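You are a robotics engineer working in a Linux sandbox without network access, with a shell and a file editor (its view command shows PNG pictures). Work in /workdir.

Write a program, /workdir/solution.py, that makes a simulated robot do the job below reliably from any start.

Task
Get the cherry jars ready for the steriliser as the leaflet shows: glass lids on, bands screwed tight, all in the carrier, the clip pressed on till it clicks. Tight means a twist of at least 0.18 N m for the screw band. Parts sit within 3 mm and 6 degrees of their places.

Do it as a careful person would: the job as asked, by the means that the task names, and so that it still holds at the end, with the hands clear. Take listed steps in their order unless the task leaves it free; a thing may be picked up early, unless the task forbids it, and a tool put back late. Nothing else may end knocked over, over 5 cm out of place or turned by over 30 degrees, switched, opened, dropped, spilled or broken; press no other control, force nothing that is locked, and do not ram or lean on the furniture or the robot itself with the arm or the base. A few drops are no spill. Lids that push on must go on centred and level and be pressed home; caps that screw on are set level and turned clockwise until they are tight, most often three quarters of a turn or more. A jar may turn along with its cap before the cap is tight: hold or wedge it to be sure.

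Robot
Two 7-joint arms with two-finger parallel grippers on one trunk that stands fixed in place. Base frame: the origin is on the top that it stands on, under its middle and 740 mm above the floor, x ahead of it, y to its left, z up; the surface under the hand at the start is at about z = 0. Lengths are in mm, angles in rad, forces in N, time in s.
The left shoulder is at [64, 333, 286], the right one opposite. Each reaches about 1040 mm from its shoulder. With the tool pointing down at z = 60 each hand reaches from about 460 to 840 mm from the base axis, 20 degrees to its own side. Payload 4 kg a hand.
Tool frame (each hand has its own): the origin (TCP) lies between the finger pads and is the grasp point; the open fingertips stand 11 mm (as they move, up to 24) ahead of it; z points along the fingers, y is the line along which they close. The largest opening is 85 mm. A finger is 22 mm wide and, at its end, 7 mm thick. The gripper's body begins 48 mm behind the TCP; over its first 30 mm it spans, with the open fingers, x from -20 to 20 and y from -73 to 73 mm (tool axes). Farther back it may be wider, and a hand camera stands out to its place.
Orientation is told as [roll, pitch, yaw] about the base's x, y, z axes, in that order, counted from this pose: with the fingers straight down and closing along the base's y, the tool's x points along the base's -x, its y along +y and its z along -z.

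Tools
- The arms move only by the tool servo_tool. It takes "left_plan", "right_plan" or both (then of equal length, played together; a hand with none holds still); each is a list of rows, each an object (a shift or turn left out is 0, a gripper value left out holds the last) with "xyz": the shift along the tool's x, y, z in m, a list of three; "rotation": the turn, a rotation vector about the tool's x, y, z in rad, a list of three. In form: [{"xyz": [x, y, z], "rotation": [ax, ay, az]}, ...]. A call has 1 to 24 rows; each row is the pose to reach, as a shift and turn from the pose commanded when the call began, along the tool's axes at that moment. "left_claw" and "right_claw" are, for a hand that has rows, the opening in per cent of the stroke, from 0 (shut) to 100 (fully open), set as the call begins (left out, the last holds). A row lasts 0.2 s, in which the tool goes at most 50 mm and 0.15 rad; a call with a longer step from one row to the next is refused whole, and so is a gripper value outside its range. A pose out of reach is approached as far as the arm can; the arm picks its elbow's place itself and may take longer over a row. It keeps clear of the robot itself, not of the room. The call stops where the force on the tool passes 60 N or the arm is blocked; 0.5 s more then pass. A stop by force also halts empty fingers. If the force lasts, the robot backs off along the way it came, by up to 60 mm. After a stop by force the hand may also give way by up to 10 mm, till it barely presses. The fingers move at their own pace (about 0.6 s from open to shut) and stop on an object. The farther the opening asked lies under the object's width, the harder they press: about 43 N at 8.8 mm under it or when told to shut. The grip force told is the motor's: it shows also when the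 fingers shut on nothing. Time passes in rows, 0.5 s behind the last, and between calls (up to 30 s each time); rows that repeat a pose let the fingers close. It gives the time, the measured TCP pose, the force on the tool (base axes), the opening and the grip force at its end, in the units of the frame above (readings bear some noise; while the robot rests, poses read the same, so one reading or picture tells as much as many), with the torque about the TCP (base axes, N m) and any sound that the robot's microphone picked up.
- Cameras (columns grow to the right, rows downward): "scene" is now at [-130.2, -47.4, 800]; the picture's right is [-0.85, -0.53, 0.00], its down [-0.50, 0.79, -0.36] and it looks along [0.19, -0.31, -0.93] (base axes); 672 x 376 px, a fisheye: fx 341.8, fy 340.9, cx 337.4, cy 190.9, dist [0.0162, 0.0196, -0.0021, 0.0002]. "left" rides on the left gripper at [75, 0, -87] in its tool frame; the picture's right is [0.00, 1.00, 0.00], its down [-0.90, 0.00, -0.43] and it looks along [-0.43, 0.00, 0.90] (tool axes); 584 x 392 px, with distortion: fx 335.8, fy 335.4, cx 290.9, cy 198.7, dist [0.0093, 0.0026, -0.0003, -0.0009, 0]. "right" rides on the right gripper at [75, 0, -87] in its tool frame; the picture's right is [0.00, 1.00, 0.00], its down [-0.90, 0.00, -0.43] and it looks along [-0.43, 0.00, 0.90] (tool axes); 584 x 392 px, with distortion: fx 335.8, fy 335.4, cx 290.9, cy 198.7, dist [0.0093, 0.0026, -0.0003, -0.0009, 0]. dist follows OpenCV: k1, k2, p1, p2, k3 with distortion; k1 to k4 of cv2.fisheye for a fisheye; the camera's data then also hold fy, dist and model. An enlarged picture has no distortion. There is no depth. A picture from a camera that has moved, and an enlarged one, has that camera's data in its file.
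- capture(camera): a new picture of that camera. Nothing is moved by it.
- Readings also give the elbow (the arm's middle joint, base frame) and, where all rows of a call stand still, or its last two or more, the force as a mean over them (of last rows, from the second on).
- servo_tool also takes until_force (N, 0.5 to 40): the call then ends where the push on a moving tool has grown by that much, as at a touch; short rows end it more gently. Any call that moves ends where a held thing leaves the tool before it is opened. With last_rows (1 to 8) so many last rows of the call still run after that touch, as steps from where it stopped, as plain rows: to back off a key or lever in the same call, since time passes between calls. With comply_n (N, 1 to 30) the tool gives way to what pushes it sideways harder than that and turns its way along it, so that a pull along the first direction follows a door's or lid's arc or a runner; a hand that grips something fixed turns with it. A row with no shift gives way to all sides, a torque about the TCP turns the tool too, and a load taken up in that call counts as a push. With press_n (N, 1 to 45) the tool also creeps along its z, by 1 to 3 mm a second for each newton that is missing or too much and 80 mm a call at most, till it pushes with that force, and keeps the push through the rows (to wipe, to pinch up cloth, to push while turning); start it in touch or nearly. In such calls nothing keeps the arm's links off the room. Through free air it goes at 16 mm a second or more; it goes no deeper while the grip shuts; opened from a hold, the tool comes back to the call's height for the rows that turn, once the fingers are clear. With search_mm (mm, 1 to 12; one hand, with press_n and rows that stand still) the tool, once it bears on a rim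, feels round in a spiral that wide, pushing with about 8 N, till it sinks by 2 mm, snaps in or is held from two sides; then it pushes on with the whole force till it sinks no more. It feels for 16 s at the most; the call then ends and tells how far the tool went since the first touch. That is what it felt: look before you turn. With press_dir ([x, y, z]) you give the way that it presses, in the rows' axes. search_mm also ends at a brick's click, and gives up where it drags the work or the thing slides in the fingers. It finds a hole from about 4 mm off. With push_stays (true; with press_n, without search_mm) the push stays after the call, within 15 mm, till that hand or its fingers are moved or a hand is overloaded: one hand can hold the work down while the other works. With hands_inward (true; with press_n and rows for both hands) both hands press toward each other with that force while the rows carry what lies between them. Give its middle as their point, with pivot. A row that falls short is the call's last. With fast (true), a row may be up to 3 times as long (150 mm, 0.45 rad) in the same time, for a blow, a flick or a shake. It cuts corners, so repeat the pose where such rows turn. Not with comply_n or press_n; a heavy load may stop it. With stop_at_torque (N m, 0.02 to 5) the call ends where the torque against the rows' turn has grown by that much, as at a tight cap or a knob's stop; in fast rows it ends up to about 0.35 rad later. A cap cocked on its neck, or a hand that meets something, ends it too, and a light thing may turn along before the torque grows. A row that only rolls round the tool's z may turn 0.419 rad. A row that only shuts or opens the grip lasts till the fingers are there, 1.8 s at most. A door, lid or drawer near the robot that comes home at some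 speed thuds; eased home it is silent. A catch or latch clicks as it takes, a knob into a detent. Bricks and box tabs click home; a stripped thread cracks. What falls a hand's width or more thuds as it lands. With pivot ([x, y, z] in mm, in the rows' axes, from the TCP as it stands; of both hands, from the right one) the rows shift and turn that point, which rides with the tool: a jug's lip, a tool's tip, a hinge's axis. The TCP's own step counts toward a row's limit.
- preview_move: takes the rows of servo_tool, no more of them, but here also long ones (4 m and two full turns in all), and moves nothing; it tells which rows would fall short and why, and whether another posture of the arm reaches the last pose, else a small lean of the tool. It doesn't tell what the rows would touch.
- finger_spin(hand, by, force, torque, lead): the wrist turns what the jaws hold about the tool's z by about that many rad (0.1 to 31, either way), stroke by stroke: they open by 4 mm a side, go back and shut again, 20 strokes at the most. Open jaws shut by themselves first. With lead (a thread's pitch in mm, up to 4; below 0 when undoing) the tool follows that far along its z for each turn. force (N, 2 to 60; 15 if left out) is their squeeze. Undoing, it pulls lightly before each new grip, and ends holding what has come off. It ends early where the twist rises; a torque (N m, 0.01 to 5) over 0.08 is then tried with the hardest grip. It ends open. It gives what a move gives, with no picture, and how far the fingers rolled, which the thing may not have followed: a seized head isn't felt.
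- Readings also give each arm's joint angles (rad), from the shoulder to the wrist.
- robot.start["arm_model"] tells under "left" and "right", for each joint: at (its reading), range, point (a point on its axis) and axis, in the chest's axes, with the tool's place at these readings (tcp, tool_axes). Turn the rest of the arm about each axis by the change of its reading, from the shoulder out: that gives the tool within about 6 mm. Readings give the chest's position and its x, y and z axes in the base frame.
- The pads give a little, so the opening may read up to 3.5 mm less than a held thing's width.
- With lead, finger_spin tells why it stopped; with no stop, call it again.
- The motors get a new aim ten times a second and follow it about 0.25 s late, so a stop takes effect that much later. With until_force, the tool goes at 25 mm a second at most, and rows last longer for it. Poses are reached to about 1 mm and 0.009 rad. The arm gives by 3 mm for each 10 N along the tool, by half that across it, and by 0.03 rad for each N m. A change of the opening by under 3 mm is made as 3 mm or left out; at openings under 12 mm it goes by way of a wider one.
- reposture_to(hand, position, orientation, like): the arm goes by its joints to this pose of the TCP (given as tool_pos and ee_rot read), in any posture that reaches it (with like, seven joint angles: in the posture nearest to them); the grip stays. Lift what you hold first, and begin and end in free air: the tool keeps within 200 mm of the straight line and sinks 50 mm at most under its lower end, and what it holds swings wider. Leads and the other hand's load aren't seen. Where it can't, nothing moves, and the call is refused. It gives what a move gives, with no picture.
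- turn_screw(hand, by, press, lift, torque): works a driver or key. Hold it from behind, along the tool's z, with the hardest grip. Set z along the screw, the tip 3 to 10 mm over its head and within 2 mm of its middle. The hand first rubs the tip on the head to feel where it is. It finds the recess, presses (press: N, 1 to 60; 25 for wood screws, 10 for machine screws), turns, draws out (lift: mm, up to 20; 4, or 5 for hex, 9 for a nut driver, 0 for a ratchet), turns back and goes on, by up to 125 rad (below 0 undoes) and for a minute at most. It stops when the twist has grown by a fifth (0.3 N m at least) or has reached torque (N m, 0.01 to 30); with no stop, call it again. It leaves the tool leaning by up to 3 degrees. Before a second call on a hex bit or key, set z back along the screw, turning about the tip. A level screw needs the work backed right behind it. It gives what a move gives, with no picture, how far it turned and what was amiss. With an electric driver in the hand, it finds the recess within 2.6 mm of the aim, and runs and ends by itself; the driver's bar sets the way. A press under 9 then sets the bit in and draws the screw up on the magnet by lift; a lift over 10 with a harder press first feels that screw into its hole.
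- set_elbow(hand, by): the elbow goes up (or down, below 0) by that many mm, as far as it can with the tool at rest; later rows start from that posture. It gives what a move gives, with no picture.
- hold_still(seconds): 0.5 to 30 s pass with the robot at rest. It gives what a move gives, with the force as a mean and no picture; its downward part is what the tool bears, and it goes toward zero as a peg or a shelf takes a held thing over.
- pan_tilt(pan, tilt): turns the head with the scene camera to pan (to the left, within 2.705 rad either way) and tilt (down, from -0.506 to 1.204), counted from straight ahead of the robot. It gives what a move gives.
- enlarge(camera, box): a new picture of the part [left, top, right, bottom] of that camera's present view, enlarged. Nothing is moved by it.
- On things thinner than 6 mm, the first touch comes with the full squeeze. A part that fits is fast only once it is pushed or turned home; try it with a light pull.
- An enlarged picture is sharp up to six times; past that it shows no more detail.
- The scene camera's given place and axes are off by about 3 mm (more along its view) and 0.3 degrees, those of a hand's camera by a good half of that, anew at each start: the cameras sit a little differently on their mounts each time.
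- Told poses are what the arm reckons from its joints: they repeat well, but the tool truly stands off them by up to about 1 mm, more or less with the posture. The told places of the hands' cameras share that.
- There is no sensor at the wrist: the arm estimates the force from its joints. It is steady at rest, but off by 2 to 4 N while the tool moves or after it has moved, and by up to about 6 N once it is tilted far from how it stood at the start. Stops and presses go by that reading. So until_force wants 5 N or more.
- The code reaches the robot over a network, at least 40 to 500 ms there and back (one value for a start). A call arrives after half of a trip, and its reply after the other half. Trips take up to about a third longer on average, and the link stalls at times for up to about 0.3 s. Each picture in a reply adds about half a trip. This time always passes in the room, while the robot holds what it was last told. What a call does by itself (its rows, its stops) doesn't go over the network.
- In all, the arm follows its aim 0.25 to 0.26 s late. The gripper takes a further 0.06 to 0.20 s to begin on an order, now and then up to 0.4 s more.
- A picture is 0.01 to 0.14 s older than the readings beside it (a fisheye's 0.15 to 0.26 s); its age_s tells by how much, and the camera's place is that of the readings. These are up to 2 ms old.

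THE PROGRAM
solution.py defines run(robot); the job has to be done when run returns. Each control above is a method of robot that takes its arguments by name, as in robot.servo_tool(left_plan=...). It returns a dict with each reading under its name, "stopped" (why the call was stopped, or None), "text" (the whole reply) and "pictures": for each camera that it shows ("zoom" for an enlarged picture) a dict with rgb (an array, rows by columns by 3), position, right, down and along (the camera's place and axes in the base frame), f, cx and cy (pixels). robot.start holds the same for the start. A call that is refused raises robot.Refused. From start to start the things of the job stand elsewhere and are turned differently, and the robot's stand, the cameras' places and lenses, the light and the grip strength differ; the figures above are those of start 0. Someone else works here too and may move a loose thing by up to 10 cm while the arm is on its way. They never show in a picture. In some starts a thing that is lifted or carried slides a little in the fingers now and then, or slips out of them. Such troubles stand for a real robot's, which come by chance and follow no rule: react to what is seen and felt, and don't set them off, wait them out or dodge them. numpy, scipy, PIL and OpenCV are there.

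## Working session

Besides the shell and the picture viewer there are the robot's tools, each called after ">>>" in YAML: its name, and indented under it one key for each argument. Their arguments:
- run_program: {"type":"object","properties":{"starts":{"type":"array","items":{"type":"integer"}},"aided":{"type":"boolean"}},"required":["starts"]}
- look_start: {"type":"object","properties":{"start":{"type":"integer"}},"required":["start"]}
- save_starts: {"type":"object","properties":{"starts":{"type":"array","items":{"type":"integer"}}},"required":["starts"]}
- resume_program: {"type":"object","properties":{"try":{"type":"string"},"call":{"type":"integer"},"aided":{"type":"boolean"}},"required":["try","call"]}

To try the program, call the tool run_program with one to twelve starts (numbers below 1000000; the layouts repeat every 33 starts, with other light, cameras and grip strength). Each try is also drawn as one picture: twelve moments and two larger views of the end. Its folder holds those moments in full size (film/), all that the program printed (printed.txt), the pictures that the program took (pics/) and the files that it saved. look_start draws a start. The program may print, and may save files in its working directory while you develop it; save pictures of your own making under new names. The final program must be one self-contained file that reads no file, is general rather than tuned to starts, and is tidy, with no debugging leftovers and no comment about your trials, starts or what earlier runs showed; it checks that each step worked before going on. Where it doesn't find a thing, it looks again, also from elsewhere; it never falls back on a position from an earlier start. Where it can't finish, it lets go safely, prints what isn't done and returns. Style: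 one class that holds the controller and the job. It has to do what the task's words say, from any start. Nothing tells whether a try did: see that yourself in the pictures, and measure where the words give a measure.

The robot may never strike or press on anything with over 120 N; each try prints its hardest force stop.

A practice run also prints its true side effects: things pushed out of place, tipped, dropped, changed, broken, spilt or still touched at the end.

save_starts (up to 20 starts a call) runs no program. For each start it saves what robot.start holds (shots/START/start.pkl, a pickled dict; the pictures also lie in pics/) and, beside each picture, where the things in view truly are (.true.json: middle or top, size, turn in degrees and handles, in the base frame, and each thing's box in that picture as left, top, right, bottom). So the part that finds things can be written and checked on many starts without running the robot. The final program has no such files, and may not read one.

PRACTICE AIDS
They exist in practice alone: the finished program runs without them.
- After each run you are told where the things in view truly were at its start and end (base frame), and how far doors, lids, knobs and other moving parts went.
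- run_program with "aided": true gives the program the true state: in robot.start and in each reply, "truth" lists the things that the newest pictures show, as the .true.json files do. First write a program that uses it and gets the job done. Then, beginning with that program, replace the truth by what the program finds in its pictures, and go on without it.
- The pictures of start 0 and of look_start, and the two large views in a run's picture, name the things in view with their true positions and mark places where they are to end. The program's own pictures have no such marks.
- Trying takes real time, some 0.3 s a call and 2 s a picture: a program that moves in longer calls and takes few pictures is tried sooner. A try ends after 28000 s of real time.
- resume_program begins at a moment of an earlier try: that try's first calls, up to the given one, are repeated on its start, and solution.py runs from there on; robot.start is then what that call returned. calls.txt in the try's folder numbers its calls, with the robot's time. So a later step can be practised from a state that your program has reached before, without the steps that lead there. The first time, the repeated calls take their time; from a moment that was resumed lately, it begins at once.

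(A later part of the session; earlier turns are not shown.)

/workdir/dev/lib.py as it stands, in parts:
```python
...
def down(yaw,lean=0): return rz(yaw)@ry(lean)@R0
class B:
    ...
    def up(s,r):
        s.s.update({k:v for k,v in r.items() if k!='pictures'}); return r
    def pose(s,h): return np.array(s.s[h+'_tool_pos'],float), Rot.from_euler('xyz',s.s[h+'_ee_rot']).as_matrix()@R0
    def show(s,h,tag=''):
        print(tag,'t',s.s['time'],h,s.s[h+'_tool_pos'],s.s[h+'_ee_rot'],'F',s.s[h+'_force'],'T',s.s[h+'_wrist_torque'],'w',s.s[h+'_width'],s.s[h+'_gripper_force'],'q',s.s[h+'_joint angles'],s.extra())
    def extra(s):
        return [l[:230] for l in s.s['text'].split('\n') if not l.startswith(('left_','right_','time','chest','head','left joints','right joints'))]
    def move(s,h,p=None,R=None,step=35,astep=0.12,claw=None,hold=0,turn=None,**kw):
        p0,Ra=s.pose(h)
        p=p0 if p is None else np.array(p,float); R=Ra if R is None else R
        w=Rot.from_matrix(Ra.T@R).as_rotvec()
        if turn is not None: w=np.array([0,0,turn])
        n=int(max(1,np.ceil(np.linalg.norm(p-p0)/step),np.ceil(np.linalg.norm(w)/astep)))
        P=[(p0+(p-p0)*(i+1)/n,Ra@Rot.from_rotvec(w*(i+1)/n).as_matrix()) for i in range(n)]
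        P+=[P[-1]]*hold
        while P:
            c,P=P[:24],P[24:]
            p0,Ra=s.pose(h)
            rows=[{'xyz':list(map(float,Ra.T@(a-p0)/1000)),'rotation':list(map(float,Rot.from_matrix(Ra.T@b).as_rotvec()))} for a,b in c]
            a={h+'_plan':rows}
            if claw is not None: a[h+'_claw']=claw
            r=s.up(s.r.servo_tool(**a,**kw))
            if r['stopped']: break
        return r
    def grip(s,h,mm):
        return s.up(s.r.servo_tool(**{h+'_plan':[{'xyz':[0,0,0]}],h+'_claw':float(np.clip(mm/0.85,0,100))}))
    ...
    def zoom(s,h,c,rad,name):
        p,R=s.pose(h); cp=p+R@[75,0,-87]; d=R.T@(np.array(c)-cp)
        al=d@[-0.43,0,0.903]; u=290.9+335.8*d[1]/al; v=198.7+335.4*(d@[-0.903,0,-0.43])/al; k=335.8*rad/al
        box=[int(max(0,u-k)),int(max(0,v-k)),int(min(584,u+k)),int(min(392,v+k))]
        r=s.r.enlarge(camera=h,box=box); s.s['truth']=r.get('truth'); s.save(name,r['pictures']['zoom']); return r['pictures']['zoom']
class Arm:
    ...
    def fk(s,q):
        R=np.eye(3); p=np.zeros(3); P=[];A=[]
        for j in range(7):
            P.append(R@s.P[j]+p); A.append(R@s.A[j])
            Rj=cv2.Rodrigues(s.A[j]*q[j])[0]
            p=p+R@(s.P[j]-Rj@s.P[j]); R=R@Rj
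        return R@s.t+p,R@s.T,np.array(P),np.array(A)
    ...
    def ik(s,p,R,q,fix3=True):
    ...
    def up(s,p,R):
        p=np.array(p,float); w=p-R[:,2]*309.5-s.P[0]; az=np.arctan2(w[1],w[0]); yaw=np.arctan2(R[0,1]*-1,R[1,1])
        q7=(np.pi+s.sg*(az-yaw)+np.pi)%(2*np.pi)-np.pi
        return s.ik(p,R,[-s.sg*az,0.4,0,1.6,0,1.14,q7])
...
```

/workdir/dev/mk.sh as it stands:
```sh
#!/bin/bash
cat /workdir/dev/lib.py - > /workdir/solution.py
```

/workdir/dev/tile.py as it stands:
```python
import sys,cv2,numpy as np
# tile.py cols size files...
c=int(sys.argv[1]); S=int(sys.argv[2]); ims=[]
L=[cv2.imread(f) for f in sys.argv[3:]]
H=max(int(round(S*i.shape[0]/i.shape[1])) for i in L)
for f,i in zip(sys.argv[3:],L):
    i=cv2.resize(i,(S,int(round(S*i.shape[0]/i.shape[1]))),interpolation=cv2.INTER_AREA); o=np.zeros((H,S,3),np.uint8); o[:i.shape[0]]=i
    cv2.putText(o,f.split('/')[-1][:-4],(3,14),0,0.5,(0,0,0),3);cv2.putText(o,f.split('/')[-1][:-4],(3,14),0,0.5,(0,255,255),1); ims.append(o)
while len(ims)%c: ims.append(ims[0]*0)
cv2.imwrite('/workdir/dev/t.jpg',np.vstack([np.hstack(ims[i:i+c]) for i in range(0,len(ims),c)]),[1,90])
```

>>> resume_program:
  try: "runs/011_start16"
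  call: 150
  aided: true

```text
start 16: the program ran to its end; ended at 307 s after 52 calls; force stops 0; side effects: none; picture: runs/013_start16/film.png
truly, at the start (base frame, mm): jar carrier middle [276.0, 61.0, 57.0], turned 98.0 degrees; cherry jar middle [443.0, 331.0, 39.0], turned -89.0 degrees; glass lid middle [172.0, -122.0, 7.0], turned 107.0 degrees; cherry jar middle [470.0, 167.0, 39.0], turned -63.0 degrees; glass lid middle [315.0, -317.0, 7.0], turned 79.0 degrees; cherry jar middle [270.0, 236.0, 39.0], turned -13.0 degrees; glass lid middle [529.0, -206.0, 7.0], turned 113.0 degrees; screw band middle [500.0, 70.0, 11.0], turned 111.0 degrees; screw band middle [316.0, -160.0, 11.0], turned 83.0 degrees; screw band middle [207.0, -294.0, 11.0], turned -73.0 degrees; spring clip middle [497.0, -89.0, 14.0], turned -80.0 degrees; jar leaflet middle [650.0, 119.0, 133.0], turned -82.0 degrees
truly, at the end (base frame, mm): jar carrier middle [276.0, 62.0, 57.0], turned 98.0 degrees; cherry jar middle [306.0, 25.0, 43.0], turned 74.0 degrees; glass lid middle [172.0, -122.0, 7.0], turned 107.0 degrees; cherry jar middle [294.0, 105.0, 43.0], turned -74.0 degrees; glass lid middle [306.0, 24.0, 83.0], turned -166.0 degrees; cherry jar middle [270.0, 236.0, 39.0], turned -13.0 degrees; glass lid middle [529.0, -206.0, 7.0], turned 113.0 degrees; screw band middle [500.0, 70.0, 11.0], turned 111.0 degrees; screw band middle [306.0, 25.0, 81.0], turned 60.0 degrees; screw band middle [207.0, -294.0, 11.0], turned -73.0 degrees; spring clip middle [497.0, -89.0, 14.0], turned -80.0 degrees; jar leaflet middle [650.0, 119.0, 133.0], turned -82.0 degrees; scrap dish middle [241.0, 579.0, 11.0], turned -82.0 degrees
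.0, 1, 1, -12.0)
   tw [304.9, 26.1, 92.2] [-0.8, -3.5, 14.8] [0.47, 0.08, 0.06] 54.7 [] ([276.0, 61.0], 98.0, 0, [306.0, 25.0, 43.0], 129.0, 1, 1, -12.0)
lean 0.06 [304.0, 26.4, 92.5] [0.2, -3.7, 16.5] [0.46, 0.18, 0.06] 54.7 [] ([276.0, 61.0], 98.0, 0, [305.0, 25.0, 43.0], 129.0, 1, 1, -12.0)
   tw [303.5, 26.4, 92.5] [0.9, -5.4, 17.1] [0.42, 0.17, 0.25] 54.7 [] ([276.0, 61.0], 98.0, 0, [305.0, 25.0, 43.0], 124.0, 1, 1, -12.0)
   tw [303.5, 26.0, 92.4] [1.8, -6.4, 19.1] [0.08, 0.24, 0.21] 54.7 [] ([276.0, 61.0], 98.0, 0, [305.0, 25.0, 43.0], 119.0, 1, 1, -13.0)
lean 0.08 [303.1, 27.5, 92.7] [2.5, -9.3, 20.6] [0.16, 0.42, 0.18] 54.7 [] ([276.0, 61.0], 98.0, 0, [305.0, 25.0, 44.0], 118.0, 2, 2, -12.0)
   tw [302.6, 27.8, 92.6] [1.9, -11.4, 22.4] [0.01, 0.38, 0.31] 54.7 [] ([276.0, 61.0], 98.0, 0, [304.0, 25.0, 44.0], 114.0, 2, 2, -14.0)
   tw [302.8, 28.4, 92.4] [2.9, -11.1, 22.6] [-0.14, 0.26, 0.21] 54.7 [] ([276.0, 61.0], 98.0, 0, [305.0, 26.0, 44.0], 108.0, 2, 2, -13.0)
lean 0.1 [301.8, 29.6, 92.7] [3.3, -11.2, 21.2] [-0.09, 0.17, 0.15] 54.7 [] ([276.0, 61.0], 98.0, 0, [304.0, 26.0, 44.0], 108.0, 3, 3, -14.0)
   tw [301.3, 30.5, 92.5] [3.7, -9.8, 22.3] [-0.07, 0.29, 0.2] 54.7 [] ([276.0, 61.0], 98.0, 0, [304.0, 27.0, 44.0], 103.0, 4, 4, -14.0)
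   tw [300.4, 30.8, 92.6] [2.5, -8.4, 22.8] [-0.01, 0.24, 0.19] 54.7 [] ([276.0, 61.0], 98.0, 0, [304.0, 27.0, 45.0], 97.0, 4, 5, -14.0)
lean 0.12 [300.1, 31.8, 92.8] [2.8, -9.0, 21.5] [0.16, 0.16, 0.21] 54.7 [] ([276.0, 62.0], 98.0, 0, [304.0, 27.0, 45.0], 96.0, 5, 5, -13.0)
   tw [299.8, 31.3, 92.8] [1.9, -6.9, 21.5] [0.02, 0.29, 0.13] 54.7 [] ([276.0, 62.0], 98.0, 0, [303.0, 26.0, 45.0], 91.0, 5, 5, -13.0)
   tw [299.3, 31.4, 93.0] [2.2, -7.6, 22.4] [0.18, 0.49, 0.2] 54.7 [] ([276.0, 62.0], 98.0, 0, [303.0, 27.0, 45.0], 85.0, 5, 5, -13.0)
lean 0.14 [298.6, 32.9, 93.2] [0.2, -7.2, 23.3] [0.33, 0.49, 0.12] 54.7 [] ([276.0, 62.0], 98.0, 0, [303.0, 27.0, 45.0], 85.0, 7, 7, -13.0)
   tw [298.9, 32.2, 92.9] [-1.0, -5.6, 22.9] [0.31, 0.4, 0.14] 54.7 [] ([276.0, 62.0], 98.0, 0, [303.0, 27.0, 45.0], 80.0, 6, 6, -14.0)
   tw [298.8, 32.0, 92.9] [-1.1, -4.1, 21.9] [0.12, 0.34, 0.19] 54.7 [] ([276.0, 62.0], 98.0, 0, [303.0, 27.0, 45.0], 74.0, 6, 6, -14.0)
back [305.5, 25.8, 90.7] [-3.9, 0.2, 17.8] [-0.05, -0.06, 0.06] 54.7 [] ([276.0, 62.0], 98.0, 0, [306.0, 25.0, 43.0], 74.0, 0, 0, -14.0)
up [305.6, 21.5, 141.5] [0.4, -1.1, -1.8] [0.24, 0.13, -0.11] 63.7 [] ([276.0, 62.0], 98.0, 0, [306.0, 25.0, 43.0], 74.0, 0, 0, -14.0)
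```

```bash
cd /workdir; head -8 runs/013_start16/printed.txt | cut -c1-250
```

```text
regrip [305.9, 23.7, 92.1] [-0.6, -0.3, 0.7] [0.14, -0.1, -0.03] 54.7 [] ([276.0, 61.0], 98.0, 0, [306.0, 24.0, 43.0], 152.0, 0, 0, -12.0)
lean 0.02 [305.5, 25.0, 92.5] [-0.8, -2.8, 4.9] [0.29, 0.23, -0.04] 54.7 [] ([276.0, 61.0], 98.0, 0, [307.0, 24.0, 43.0], 152.0, 1, 1, -12.0)
   tw [305.3, 25.2, 92.4] [-0.7, -1.2, 5.6] [0.28, 0.33, -0.01] 54.7 [] ([276.0, 61.0], 98.0, 0, [306.0, 25.0, 43.0], 146.0, 0, 1, -11.0)
   tw [305.1, 25.5, 92.4] [-2.2, -2.2, 11.1] [0.49, 0.17, 0.01] 54.7 [] ([276.0, 61.0], 98.0, 0, [306.0, 25.0, 43.0], 141.0, 1, 1, -12.0)
lean 0.04 [304.8, 26.3, 92.3] [-1.7, -3.9, 13.4] [0.6, 0.27, -0.02] 54.7 [] ([276.0, 61.0], 98.0, 0, [306.0, 25.0, 43.0], 140.0, 1, 1, -11.0)
   tw [304.5, 26.0, 92.1] [-1.8, -4.0, 14.4] [0.41, 0.04, -0.01] 54.7 [] ([276.0, 61.0], 98.0, 0, [305.0, 25.0, 43.0], 135.0, 1, 1, -12.0)
   tw [304.9, 26.1, 92.2] [-0.8, -3.5, 14.8] [0.47, 0.08, 0.06] 54.7 [] ([276.0, 61.0], 98.0, 0, [306.0, 25.0, 43.0], 129.0, 1, 1, -12.0)
lean 0.06 [304.0, 26.4, 92.5] [0.2, -3.7, 16.5] [0.46, 0.18, 0.06] 54.7 [] ([276.0, 61.0], 98.0, 0, [305.0, 25.0, 43.0], 129.0, 1, 1, -12.0)
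```

```bash
cd /workdir
cat >> dev/lib.py <<'E'
def best_ik(a,p,R,n=60):
    rng=np.random.default_rng(0); best=None
    for i in range(n):
        q=rng.uniform(-1,1,7)*[2,1,1.5,1,2.5,1.8,2.5]+[0,0.7,0,1.5,0,0,0]
        q=a.ik(np.array(p,float),R,q,False); q=(q+np.pi)%(2*np.pi)-np.pi
        t,T,P,_=a.fk(q)
        if np.linalg.norm(t-p)>0.5 or q[3]<0.2 or q[3]>2.45 or abs(q[5])>1.95 or np.abs(q).max()>2.7: continue
        c=-P[3,2]+20*np.abs(q).max()
        if best is None or c<best[0]: best=(c,q)
    return best[1]
E
dev/mk.sh <<'E'
def tr(b,*names):
    T=b.r.capture(camera='scene')['truth']
    T=[t for t in T if np.hypot(t['centre'][0]-296,t['centre'][1]-31)<45]
    return T[1]['centre'],T[1]['yaw'],T[3]['yaw'],(T[3]['yaw']-T[1]['yaw']+180)%360-180
def run(robot):
    b=B(robot); b.up(robot.hold_still(seconds=0.5))
    h='right'
    b.grip(h,70); b.move(h,[306.3,23.7,250],down(2.3),claw=100)
    J=np.array([306.3,23.7,47]); R=down(np.radians(-65),1.2); pre=J-R[:,2]*70
    q=best_ik(b.arm[h],pre+[0,0,150],R); b.rep(h,pre+[0,0,150],R,q); b.move(h,pre,R); b.show(h); b.move(h,J,R,step=15); b.move(h,J,R); b.show(h); b.grip(h,0); b.show(h)
    h='left'; y=np.radians(-65)+0.3
    b.rep(h,[306,24,260],down(y+0.3)); b.move(h,[306.3,23.7,130],down(y),claw=78); b.move(h,[306.3,23.7,97],down(y),step=10); b.show(h); b.grip(h,0); b.show(h); print(tr(b))
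    def sh(tag): print(tag,b.s[h+'_ee_rot'][2],b.s[h+'_force'],b.s[h+'_wrist_torque'][2],b.s['right_wrist_torque'][2],b.extra(),tr(b))
    for i in range(22):
        b.up(robot.servo_tool(left_plan=[{'rotation':[0,0,0.025]}])); sh(i)
E
```

```text
(no output)
```

>>> resume_program:
  try: "runs/011_start16"
  call: 150
  aided: true

```text
start 16: the program ran to its end; ended at 333 s after 57 calls; force stops 0; side effects: cherry jar is still touched; cherry band is still touched; picture: runs/014_start16/film.png
truly, at the start (base frame, mm): jar carrier middle [276.0, 61.0, 57.0], turned 98.0 degrees; cherry jar middle [443.0, 331.0, 39.0], turned -89.0 degrees; glass lid middle [172.0, -122.0, 7.0], turned 107.0 degrees; cherry jar middle [470.0, 167.0, 39.0], turned -63.0 degrees; glass lid middle [315.0, -317.0, 7.0], turned 79.0 degrees; cherry jar middle [270.0, 236.0, 39.0], turned -13.0 degrees; glass lid middle [529.0, -206.0, 7.0], turned 113.0 degrees; screw band middle [500.0, 70.0, 11.0], turned 111.0 degrees; screw band middle [316.0, -160.0, 11.0], turned 83.0 degrees; screw band middle [207.0, -294.0, 11.0], turned -73.0 degrees; spring clip middle [497.0, -89.0, 14.0], turned -80.0 degrees; jar leaflet middle [650.0, 119.0, 133.0], turned -82.0 degrees
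truly, at the end (base frame, mm): jar carrier middle [276.0, 61.0, 57.0], turned 98.0 degrees; cherry jar middle [307.0, 23.0, 43.0], turned 148.0 degrees; glass lid middle [172.0, -122.0, 7.0], turned 107.0 degrees; cherry jar middle [294.0, 104.0, 43.0], turned -74.0 degrees; glass lid middle [308.0, 24.0, 83.0], turned -94.0 degrees; cherry jar middle [270.0, 236.0, 39.0], turned -13.0 degrees; glass lid middle [529.0, -206.0, 7.0], turned 113.0 degrees; screw band middle [500.0, 70.0, 11.0], turned 111.0 degrees; screw band middle [307.0, 24.0, 82.0], turned 125.0 degrees; screw band middle [207.0, -294.0, 11.0], turned -73.0 degrees; spring clip middle [497.0, -89.0, 14.0], turned -80.0 degrees; jar leaflet middle [650.0, 119.0, 133.0], turned -82.0 degrees
 q [0.236, 1.103, -0.014, 2.03, 1.765, -1.182, -0.01] []
 t 276.1 right [306.6, 23.9, 47.6] [0.002, 1.194, -1.138] F [-2.4, -2.8, 0.8] T [0.45, 0.08, -0.41] w 50.9 43.7 q [0.234, 1.101, -0.014, 2.028, 1.766, -1.183, -0.014] []
  want [ 0.89   0.249  0.     1.727 -0.     1.165  2.786]
 t 293.9 left [306.8, 23.5, 97.1] [-0.002, -0.005, -0.836] F [-1.3, 1.2, -0.1] T [-0.15, -0.14, 0.11] w 66.4 0.0 q [0.642, 0.527, -0.339, 1.981, 0.271, 0.672, 2.826] []
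 t 295.7 left [306.5, 23.4, 97.4] [-0.004, -0.005, -0.836] F [-0.8, 1.6, 0.0] T [-0.21, -0.13, 0.15] w 54.4 43.8 q [0.641, 0.527, -0.34, 1.981, 0.269, 0.67, 2.827] []
([307.0, 23.0, 43.0], 152.0, 140.0, -12.0)
0 -0.857 [-0.9, 1.3, 0.2] 0.1 -0.67 [] ([307.0, 23.0, 43.0], 151.0, 139.0, -12.0)
1 -0.876 [-1.8, 1.8, 0.8] 0.23 -0.67 [] ([307.0, 23.0, 43.0], 151.0, 138.0, -13.0)
2 -0.899 [-1.7, 1.5, 0.9] 0.11 -0.58 [] ([307.0, 23.0, 43.0], 151.0, 137.0, -14.0)
3 -0.925 [-1.6, 1.1, 0.2] 0.34 -0.81 [] ([307.0, 23.0, 43.0], 151.0, 136.0, -15.0)
4 -0.953 [-1.2, 1.4, 0.9] 0.21 -0.56 [] ([307.0, 23.0, 43.0], 151.0, 137.0, -14.0)
5 -0.983 [-1.1, 1.3, 0.3] 0.07 -0.55 [] ([307.0, 23.0, 43.0], 151.0, 137.0, -14.0)
6 -0.998 [-0.6, 1.4, 1.7] 0.12 -0.66 [] ([307.0, 23.0, 43.0], 151.0, 136.0, -15.0)
7 -1.014 [-0.5, 0.3, 1.1] 0.49 -0.99 [] ([307.0, 23.0, 43.0], 151.0, 135.0, -16.0)
8 -1.037 [-1.1, 2.3, 1.4] 0.55 -0.99 [] ([307.0, 23.0, 43.0], 151.0, 134.0, -17.0)
9 -1.063 [-1.3, 1.9, 1.4] 0.8 -1.23 [] ([307.0, 23.0, 43.0], 150.0, 133.0, -17.0)
10 -1.084 [-1.0, 1.4, 1.7] 0.89 -1.22 [] ([307.0, 23.0, 43.0], 150.0, 132.0, -18.0)
11 -1.101 [-1.1, 0.3, 1.4] 0.86 -1.28 [] ([307.0, 23.0, 43.0], 150.0, 132.0, -18.0)
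12 -1.129 [-1.3, 0.8, 1.2] 1.04 -1.48 [] ([307.0, 23.0, 43.0], 150.0, 131.0, -19.0)
13 -1.149 [-1.6, 0.8, 1.0] 0.97 -1.52 [] ([307.0, 23.0, 43.0], 149.0, 130.0, -19.0)
14 -1.168 [-1.6, 0.4, 0.9] 1.29 -1.81 [] ([307.0, 23.0, 43.0], 149.0, 129.0, -20.0)
15 -1.194 [-0.5, 0.9, 0.8] 1.46 -1.88 [] ([307.0, 23.0, 43.0], 149.0, 128.0, -21.0)
16 -1.216 [-0.4, 0.7, 0.4] 1.47 -1.95 [] ([307.0, 23.0, 43.0], 148.0, 127.0, -21.0)
17 -1.236 [-0.6, 0.7, 0.5] 1.49 -1.96 [] ([307.0, 23.0, 43.0], 148.0, 126.0, -22.0)
18 -1.269 [0.2, 0.7, 1.2] 1.25 -1.71 [] ([307.0, 23.0, 43.0], 148.0, 126.0, -22.0)
19 -1.293 [0.2, 0.0, 0.5] 1.2 -1.68 [] ([307.0, 23.0, 43.0], 148.0, 125.0, -23.0)
20 -1.326 [0.0, -0.3, -0.1] 1.07 -1.61 [] ([307.0, 23.0, 43.0], 148.0, 125.0, -23.0)
21 -1.351 [-0.6, -0.3, -0.3] 1.01 -1.49 [] ([307.0, 23.0, 43.0], 148.0, 125.0, -23.0)
```

```bash
cd /workdir; head -12 runs/014_start16/printed.txt | cut -c1-350
```

```text
  want [ 0.164  0.664  0.116  2.026  2.018 -1.447 -0.401]
 t 271.1 right [333.8, -35.1, 72.2] [0.0, 1.204, -1.133] F [-4.0, -0.1, 1.2] T [0.2, -0.07, -0.42] w 85.1 0.1 q [0.122, 1.047, 0.056, 1.988, 1.939, -1.286, -0.087] []
 t 274.1 right [306.2, 24.1, 46.9] [0.002, 1.192, -1.14] F [-2.5, -3.2, -0.1] T [0.53, 0.1, -0.37] w 85.1 0.0 q [0.236, 1.103, -0.014, 2.03, 1.765, -1.182, -0.01] []
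 t 276.1 right [306.6, 23.9, 47.6] [0.002, 1.194, -1.138] F [-2.4, -2.8, 0.8] T [0.45, 0.08, -0.41] w 50.9 43.7 q [0.234, 1.101, -0.014, 2.028, 1.766, -1.183, -0.014] []
  want [ 0.89   0.249  0.     1.727 -0.     1.165  2.786]
 t 293.9 left [306.8, 23.5, 97.1] [-0.002, -0.005, -0.836] F [-1.3, 1.2, -0.1] T [-0.15, -0.14, 0.11] w 66.4 0.0 q [0.642, 0.527, -0.339, 1.981, 0.271, 0.672, 2.826] []
 t 295.7 left [306.5, 23.4, 97.4] [-0.004, -0.005, -0.836] F [-0.8, 1.6, 0.0] T [-0.21, -0.13, 0.15] w 54.4 43.8 q [0.641, 0.527, -0.34, 1.981, 0.269, 0.67, 2.827] []
([307.0, 23.0, 43.0], 152.0, 140.0, -12.0)
0 -0.857 [-0.9, 1.3, 0.2] 0.1 -0.67 [] ([307.0, 23.0, 43.0], 151.0, 139.0, -12.0)
1 -0.876 [-1.8, 1.8, 0.8] 0.23 -0.67 [] ([307.0, 23.0, 43.0], 151.0, 138.0, -13.0)
2 -0.899 [-1.7, 1.5, 0.9] 0.11 -0.58 [] ([307.0, 23.0, 43.0], 151.0, 137.0, -14.0)
3 -0.925 [-1.6, 1.1, 0.2] 0.34 -0.81 [] ([307.0, 23.0, 43.0], 151.0, 136.0, -15.0)
```

```bash
cd /workdir
dev/mk.sh <<'E'
def tr(b,*names):
    T=b.r.capture(camera='scene')['truth']
    T=[t for t in T if np.hypot(t['centre'][0]-296,t['centre'][1]-31)<45]
    return T[0]['centre'],T[1]['centre'],T[1]['yaw'],T[3]['yaw'],(T[3]['yaw']-T[1]['yaw']+180)%360-180
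def run(robot):
    b=B(robot); b.up(robot.hold_still(seconds=0.5))
    h='left'; R=down(np.radians(-140)-0.35,-0.75)
    b.rep(h,[420,150,300],down(-2.7)); b.move(h,[420,130,200],R); b.move(h,[410,100,120],R); b.show(h)
    h='right'
    def sh(tag): print(tag,b.s[h+'_tool_pos'],b.s[h+'_ee_rot'],b.s[h+'_force'],b.s[h+'_wrist_torque'][2],b.s[h+'_width'],b.extra(),tr(b))
    b.grip(h,64); b.move(h,[306.3,23.7,94],down(2.27+0.25)); sh('a'); b.zoom('left',[306,24,90],130,'a')
    b.move(h,[306.3,23.7,50],step=5,until_force=8); sh('touch'); b.zoom('left',[306,24,90],130,'b')
    b.grip(h,0); sh('grip')
    b.up(robot.servo_tool(right_plan=[{}]*8,press_n=45)); sh('press'); b.zoom('left',[306,24,90],130,'c')
    for i in range(8):
        b.up(robot.servo_tool(right_plan=[{'rotation':[0,0,0.03]},{'rotation':[0,0,0.06]}],press_n=45)); sh(i)
    b.zoom('left',[306,24,90],130,'d')
    b.up(robot.servo_tool(right_plan=[{}]*8,press_n=3)); sh('ease')
    b.grip(h,64); sh('open'); b.move(h,[306.3,23.7,130]); sh('up')
E
```

```text
(no output)
```

>>> resume_program:
  try: "runs/011_start16"
  call: 150
  aided: true

```text
start 16: the program ran to its end; ended at 302 s after 39 calls; force stops 0; side effects: none; picture: runs/015_start16/film.png
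truly, at the start (base frame, mm): jar carrier middle [276.0, 61.0, 57.0], turned 98.0 degrees; cherry jar middle [443.0, 331.0, 39.0], turned -89.0 degrees; glass lid middle [172.0, -122.0, 7.0], turned 107.0 degrees; cherry jar middle [470.0, 167.0, 39.0], turned -63.0 degrees; glass lid middle [315.0, -317.0, 7.0], turned 79.0 degrees; cherry jar middle [270.0, 236.0, 39.0], turned -13.0 degrees; glass lid middle [529.0, -206.0, 7.0], turned 113.0 degrees; screw band middle [500.0, 70.0, 11.0], turned 111.0 degrees; screw band middle [316.0, -160.0, 11.0], turned 83.0 degrees; screw band middle [207.0, -294.0, 11.0], turned -73.0 degrees; spring clip middle [497.0, -89.0, 14.0], turned -80.0 degrees; jar leaflet middle [650.0, 119.0, 133.0], turned -82.0 degrees
truly, at the end (base frame, mm): jar carrier middle [277.0, 62.0, 57.0], turned 98.0 degrees; cherry jar middle [306.0, 23.0, 43.0], turned 126.0 degrees; glass lid middle [172.0, -122.0, 7.0], turned 107.0 degrees; cherry jar middle [295.0, 105.0, 43.0], turned -74.0 degrees; glass lid middle [307.0, 23.0, 83.0], turned -113.0 degrees; cherry jar middle [270.0, 236.0, 39.0], turned -13.0 degrees; glass lid middle [529.0, -206.0, 7.0], turned 113.0 degrees; screw band middle [500.0, 70.0, 11.0], turned 111.0 degrees; screw band middle [306.0, 23.0, 81.0], turned 113.0 degrees; screw band middle [207.0, -294.0, 11.0], turned -73.0 degrees; spring clip middle [497.0, -89.0, 14.0], turned -80.0 degrees; jar leaflet middle [650.0, 119.0, 133.0], turned -82.0 degrees
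[ 0.46   0.24   0.     1.605 -0.     1.297 -0.902]
 t 264.3 left [409.5, 100.1, 119.5] [0.003, -0.751, -2.796] F [0.0, -1.4, -1.6] T [0.23, 0.29, -0.06] w 70.4 0.0 q [0.232, 0.902, -0.084, 1.368, -0.363, 1.506, -0.508] []
a [306.3, 23.3, 93.9] [-0.002, -0.004, 2.522] [-0.4, -1.1, 0.4] -0.08 63.7 [] ([276.0, 61.0, 57.0], [306.0, 23.0, 43.0], 152.0, 141.0, -11.0)
touch [306.0, 23.8, 52.4] [0.0, -0.004, 2.524] [-1.8, -0.4, 2.7] 0.03 64.0 ["stopped in row 9 (right hand): the force on the tool changed by as much as was asked; the commanded pose now lies on the row's line, as far along as the tool got"] ([276.0, 61.0, 57.0], [307.0, 23.0, 43.0], 152.0, 141.0, -11.0)
grip [306.1, 23.9, 53.2] [0.0, -0.006, 2.524] [-1.5, -0.3, 3.5] 0.05 61.6 [] ([276.0, 61.0, 57.0], [307.0, 23.0, 43.0], 152.0, 141.0, -11.0)
press [306.5, 24.6, 53.0] [0.0, -0.006, 2.524] [-8.2, -9.1, 46.2] 0.0 61.6 [] ([276.0, 61.0, 57.0], [307.0, 24.0, 43.0], 152.0, 141.0, -11.0)
0 [306.5, 25.2, 53.0] [0.0, -0.002, 2.477] [-7.6, -9.7, 46.2] 0.37 61.6 [] ([276.0, 61.0, 57.0], [307.0, 25.0, 43.0], 150.0, 138.0, -12.0)
1 [306.1, 25.4, 53.0] [-0.002, 0.0, 2.417] [-6.1, -8.0, 43.1] 0.42 61.6 [] ([276.0, 61.0, 57.0], [306.0, 25.0, 43.0], 147.0, 134.0, -13.0)
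2 [306.2, 25.3, 53.0] [-0.002, 0.0, 2.353] [-6.8, -8.1, 47.0] 0.39 61.6 [] ([276.0, 61.0, 57.0], [306.0, 25.0, 43.0], 143.0, 131.0, -12.0)
3 [306.6, 25.2, 53.0] [-0.002, 0.0, 2.293] [-7.1, -7.3, 43.7] 0.34 61.6 [] ([276.0, 61.0, 57.0], [307.0, 25.0, 43.0], 140.0, 127.0, -13.0)
4 [306.9, 25.2, 53.0] [-0.003, 0.0, 2.234] [-6.7, -8.5, 44.9] 0.33 61.6 [] ([276.0, 61.0, 57.0], [307.0, 25.0, 43.0], 137.0, 124.0, -13.0)
5 [307.0, 25.6, 52.9] [-0.004, 0.0, 2.175] [-8.1, -7.7, 44.8] 0.37 61.6 [] ([276.0, 61.0, 57.0], [307.0, 25.0, 43.0], 133.0, 120.0, -13.0)
6 [306.7, 25.8, 52.9] [-0.003, -0.001, 2.117] [-7.4, -9.3, 45.9] 0.36 61.6 [] ([276.0, 62.0, 57.0], [307.0, 25.0, 43.0], 130.0, 117.0, -13.0)
7 [306.6, 25.9, 52.9] [-0.004, -0.002, 2.056] [-6.5, -8.4, 43.4] 0.3 61.6 [] ([277.0, 62.0, 57.0], [307.0, 25.0, 43.0], 127.0, 114.0, -13.0)
ease [306.0, 23.7, 53.3] [-0.003, -0.002, 2.04] [-0.2, -0.6, 1.2] -0.08 61.6 [] ([277.0, 62.0, 57.0], [306.0, 23.0, 43.0], 126.0, 113.0, -13.0)
open [306.0, 23.7, 53.3] [-0.003, -0.002, 2.04] [-0.5, -0.8, 0.8] -0.08 64.8 [] ([277.0, 62.0, 57.0], [306.0, 23.0, 43.0], 126.0, 113.0, -13.0)
up [306.5, 23.6, 129.6] [-0.003, -0.003, 2.04] [-0.3, -0.7, -0.9] 0.06 64.8 [] ([277.0, 62.0, 57.0], [306.0, 23.0, 43.0], 126.0, 113.0, -13.0)
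```

```bash
cd /workdir/runs/015_start16; head -6 printed.txt | cut -c1-350; python3 ../../dev/tile.py 2 584 a.png b.png c.png d.png; python3 -c "
import cv2; cv2.imwrite('/workdir/dev/t.jpg',cv2.imread('/workdir/dev/t.jpg')[::-1,::-1])"
```

```text
  want [ 0.46   0.24   0.     1.605 -0.     1.297 -0.902]
 t 264.3 left [409.5, 100.1, 119.5] [0.003, -0.751, -2.796] F [0.0, -1.4, -1.6] T [0.23, 0.29, -0.06] w 70.4 0.0 q [0.232, 0.902, -0.084, 1.368, -0.363, 1.506, -0.508] []
a [306.3, 23.3, 93.9] [-0.002, -0.004, 2.522] [-0.4, -1.1, 0.4] -0.08 63.7 [] ([276.0, 61.0, 57.0], [306.0, 23.0, 43.0], 152.0, 141.0, -11.0)
touch [306.0, 23.8, 52.4] [0.0, -0.004, 2.524] [-1.8, -0.4, 2.7] 0.03 64.0 ["stopped in row 9 (right hand): the force on the tool changed by as much as was asked; the commanded pose now lies on the row's line, as far along as the tool got"] ([276.0, 61.0, 57.0], [307.0, 23.0, 43.0], 152.0, 141.0, -11.0)
grip [306.1, 23.9, 53.2] [0.0, -0.006, 2.524] [-1.5, -0.3, 3.5] 0.05 61.6 [] ([276.0, 61.0, 57.0], [307.0, 23.0, 43.0], 152.0, 141.0, -11.0)
press [306.5, 24.6, 53.0] [0.0, -0.006, 2.524] [-8.2, -9.1, 46.2] 0.0 61.6 [] ([276.0, 61.0, 57.0], [307.0, 24.0, 43.0], 152.0, 141.0, -11.0)
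```

View /workdir/dev/t.jpg

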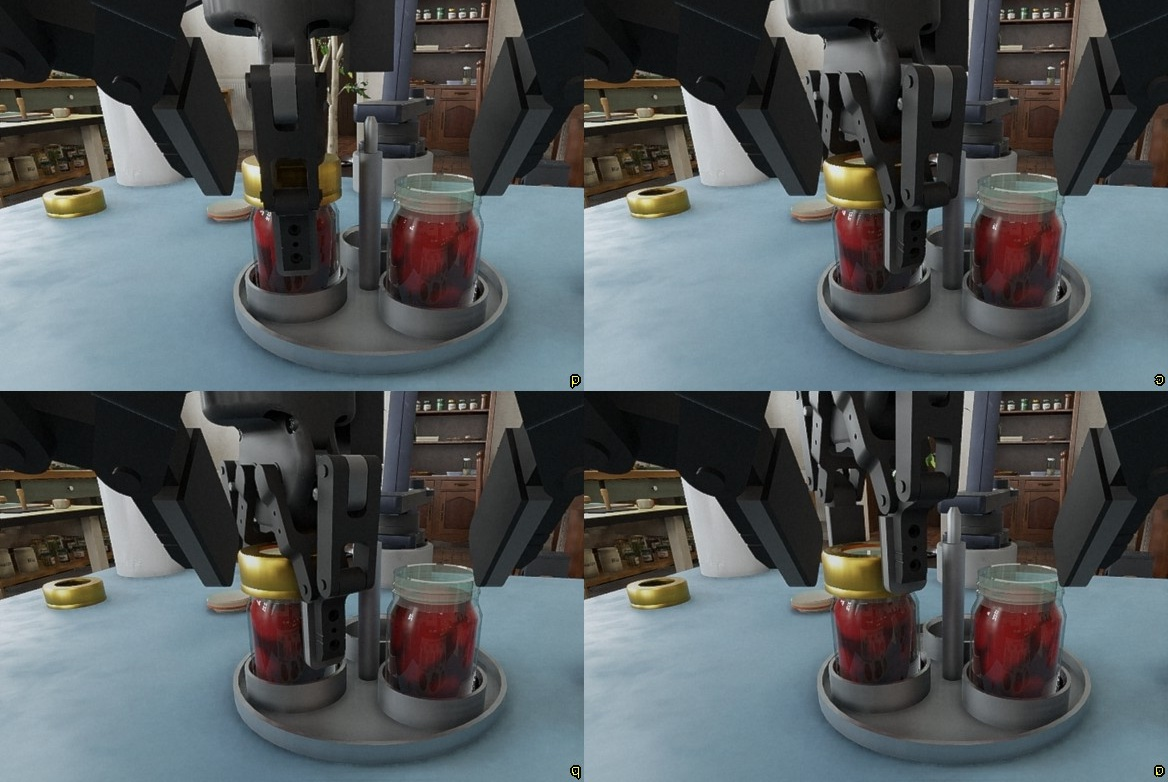

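```bash
cd /workdir
for r in 009_start16 006_start16; do ls -l --time-style=full-iso runs/$r | awk '{print $7,$9}' | sort | sed -n '2p;3p;$p'; done
python3 - <<'E'
import json,numpy as np
for s in range(33):
    T={}
    for c in ['scene','left','right']:
        for t in json.load(open(f'/workdir/shots/{s}/pics/000_{c}.true.json'))['things']: T[(t['name'],tuple(t['centre']))]=t
    T=list(T.values()); L=[t for t in T if 'leaf' in t['name']][0]; a=np.radians(L['yaw']); u=np.array([np.cos(a),np.sin(a)]); n=np.array([-u[1],u[0]])
    out=[]
    for t in T:
        if t is L: continue
        d=np.array(t['centre'][:2])-L['centre'][:2]
        dd=np.hypot(max(0,abs(d@u)-210),max(0,abs(d@n)-96.5)); out.append((round(dd),t['name'][-4:]))
    C=[t for t in T if 'carr' in t['name']][0]
    P=np.array([t['centre'][:2] for t in T if t is not L]); r=np.array([t['size'][0]/2 for t in T if t is not L]); D=np.linalg.norm(P[:,None]-P,axis=2)-r-r[:,None]+np.eye(len(P))*999
    print(s,L['yaw'],sorted(out)[:2],[o for o in out if o[1]=='rier'],'mingap',round(D.min()),'caryaw',(C['yaw']-L['yaw'])%120)
E
```

```text
00:00:00.000000000 calls.txt
00:00:00.000000000 film.png
14:10:03.776740095 film
00:00:00.000000000 calls.txt
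00:00:00.000000000 film.png
14:03:34.616757572 film
0 -44.0 [(82, 'band'), (109, ' jar')] [(240, 'rier')] mingap 49 caryaw 109.0
1 -103.0 [(71, 'band'), (108, 'band')] [(307, 'rier')] mingap 47 caryaw 56.0
2 -98.0 [(174, 'clip'), (188, ' jar')] [(208, 'rier')] mingap 36 caryaw 15.0
3 -81.0 [(82, ' jar'), (108, 'clip')] [(181, 'rier')] mingap 38 caryaw 99.0
4 -56.0 [(68, 'band'), (107, 'clip')] [(222, 'rier')] mingap 34 caryaw 112.0
5 -89.0 [(86, 'clip'), (97, ' lid')] [(314, 'rier')] mingap 48 caryaw 53.0
6 -30.0 [(81, 'clip'), (89, ' jar')] [(148, 'rier')] mingap 38 caryaw 91.0
7 -50.0 [(67, 'band'), (109, 'clip')] [(211, 'rier')] mingap 33 caryaw 113.0
8 -79.0 [(74, ' jar'), (76, 'clip')] [(238, 'rier')] mingap 30 caryaw 116.0
9 -97.0 [(109, 'clip'), (113, ' jar')] [(166, 'rier')] mingap 34 caryaw 3.0
10 -90.0 [(95, 'band'), (108, 'band')] [(262, 'rier')] mingap 32 caryaw 1.0
11 -41.0 [(67, 'band'), (79, 'band')] [(221, 'rier')] mingap 44 caryaw 0.0
12 -90.0 [(118, 'clip'), (119, 'band')] [(182, 'rier')] mingap 45 caryaw 4.0
13 -42.0 [(65, 'band'), (109, 'band')] [(221, 'rier')] mingap 34 caryaw 113.0
14 -92.0 [(76, 'clip'), (118, ' lid')] [(184, 'rier')] mingap 39 caryaw 112.0
15 -47.0 [(91, ' jar'), (112, ' lid')] [(187, 'rier')] mingap 46 caryaw 106.0
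16 -82.0 [(59, 'band'), (75, ' jar')] [(282, 'rier')] mingap 46 caryaw 60.0
17 -102.0 [(61, ' lid'), (78, ' lid')] [(368, 'rier')] mingap 33 caryaw 29.0
18 -85.0 [(77, 'clip'), (87, ' jar')] [(214, 'rier')] mingap 23 caryaw 46.0
19 -58.0 [(91, 'clip'), (99, 'band')] [(115, 'rier')] mingap 34 caryaw 63.0
20 -87.0 [(70, 'band'), (84, ' jar')] [(249, 'rier')] mingap 33 caryaw 27.0
21 -86.0 [(130, 'clip'), (143, 'band')] [(199, 'rier')] mingap 45 caryaw 21.0
22 -83.0 [(55, 'band'), (111, 'clip')] [(193, 'rier')] mingap 24 caryaw 116.0
23 -88.0 [(90, 'clip'), (111, 'band')] [(134, 'rier')] mingap 41 caryaw 18.0
24 -98.0 [(64, ' jar'), (78, ' jar')] [(294, 'rier')] mingap 48 caryaw 4.0
25 -79.0 [(71, 'band'), (86, 'clip')] [(214, 'rier')] mingap 38 caryaw 111.0
26 -83.0 [(61, ' jar'), (74, ' lid')] [(238, 'rier')] mingap 44 caryaw 16.0
27 -49.0 [(74, 'band'), (94, ' jar')] [(276, 'rier')] mingap 33 caryaw 0.0
28 -100.0 [(76, 'clip'), (91, ' jar')] [(142, 'rier')] mingap 45 caryaw 82.0
29 -82.0 [(51, ' jar'), (86, ' jar')] [(218, 'rier')] mingap 35 caryaw 98.0
30 -80.0 [(105, ' jar'), (138, 'clip')] [(242, 'rier')] mingap 43 caryaw 8.0
31 -81.0 [(73, 'band'), (109, ' jar')] [(220, 'rier')] mingap 30 caryaw 115.0
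32 -89.0 [(73, ' lid'), (94, 'clip')] [(237, 'rier')] mingap 28 caryaw 0.0
```

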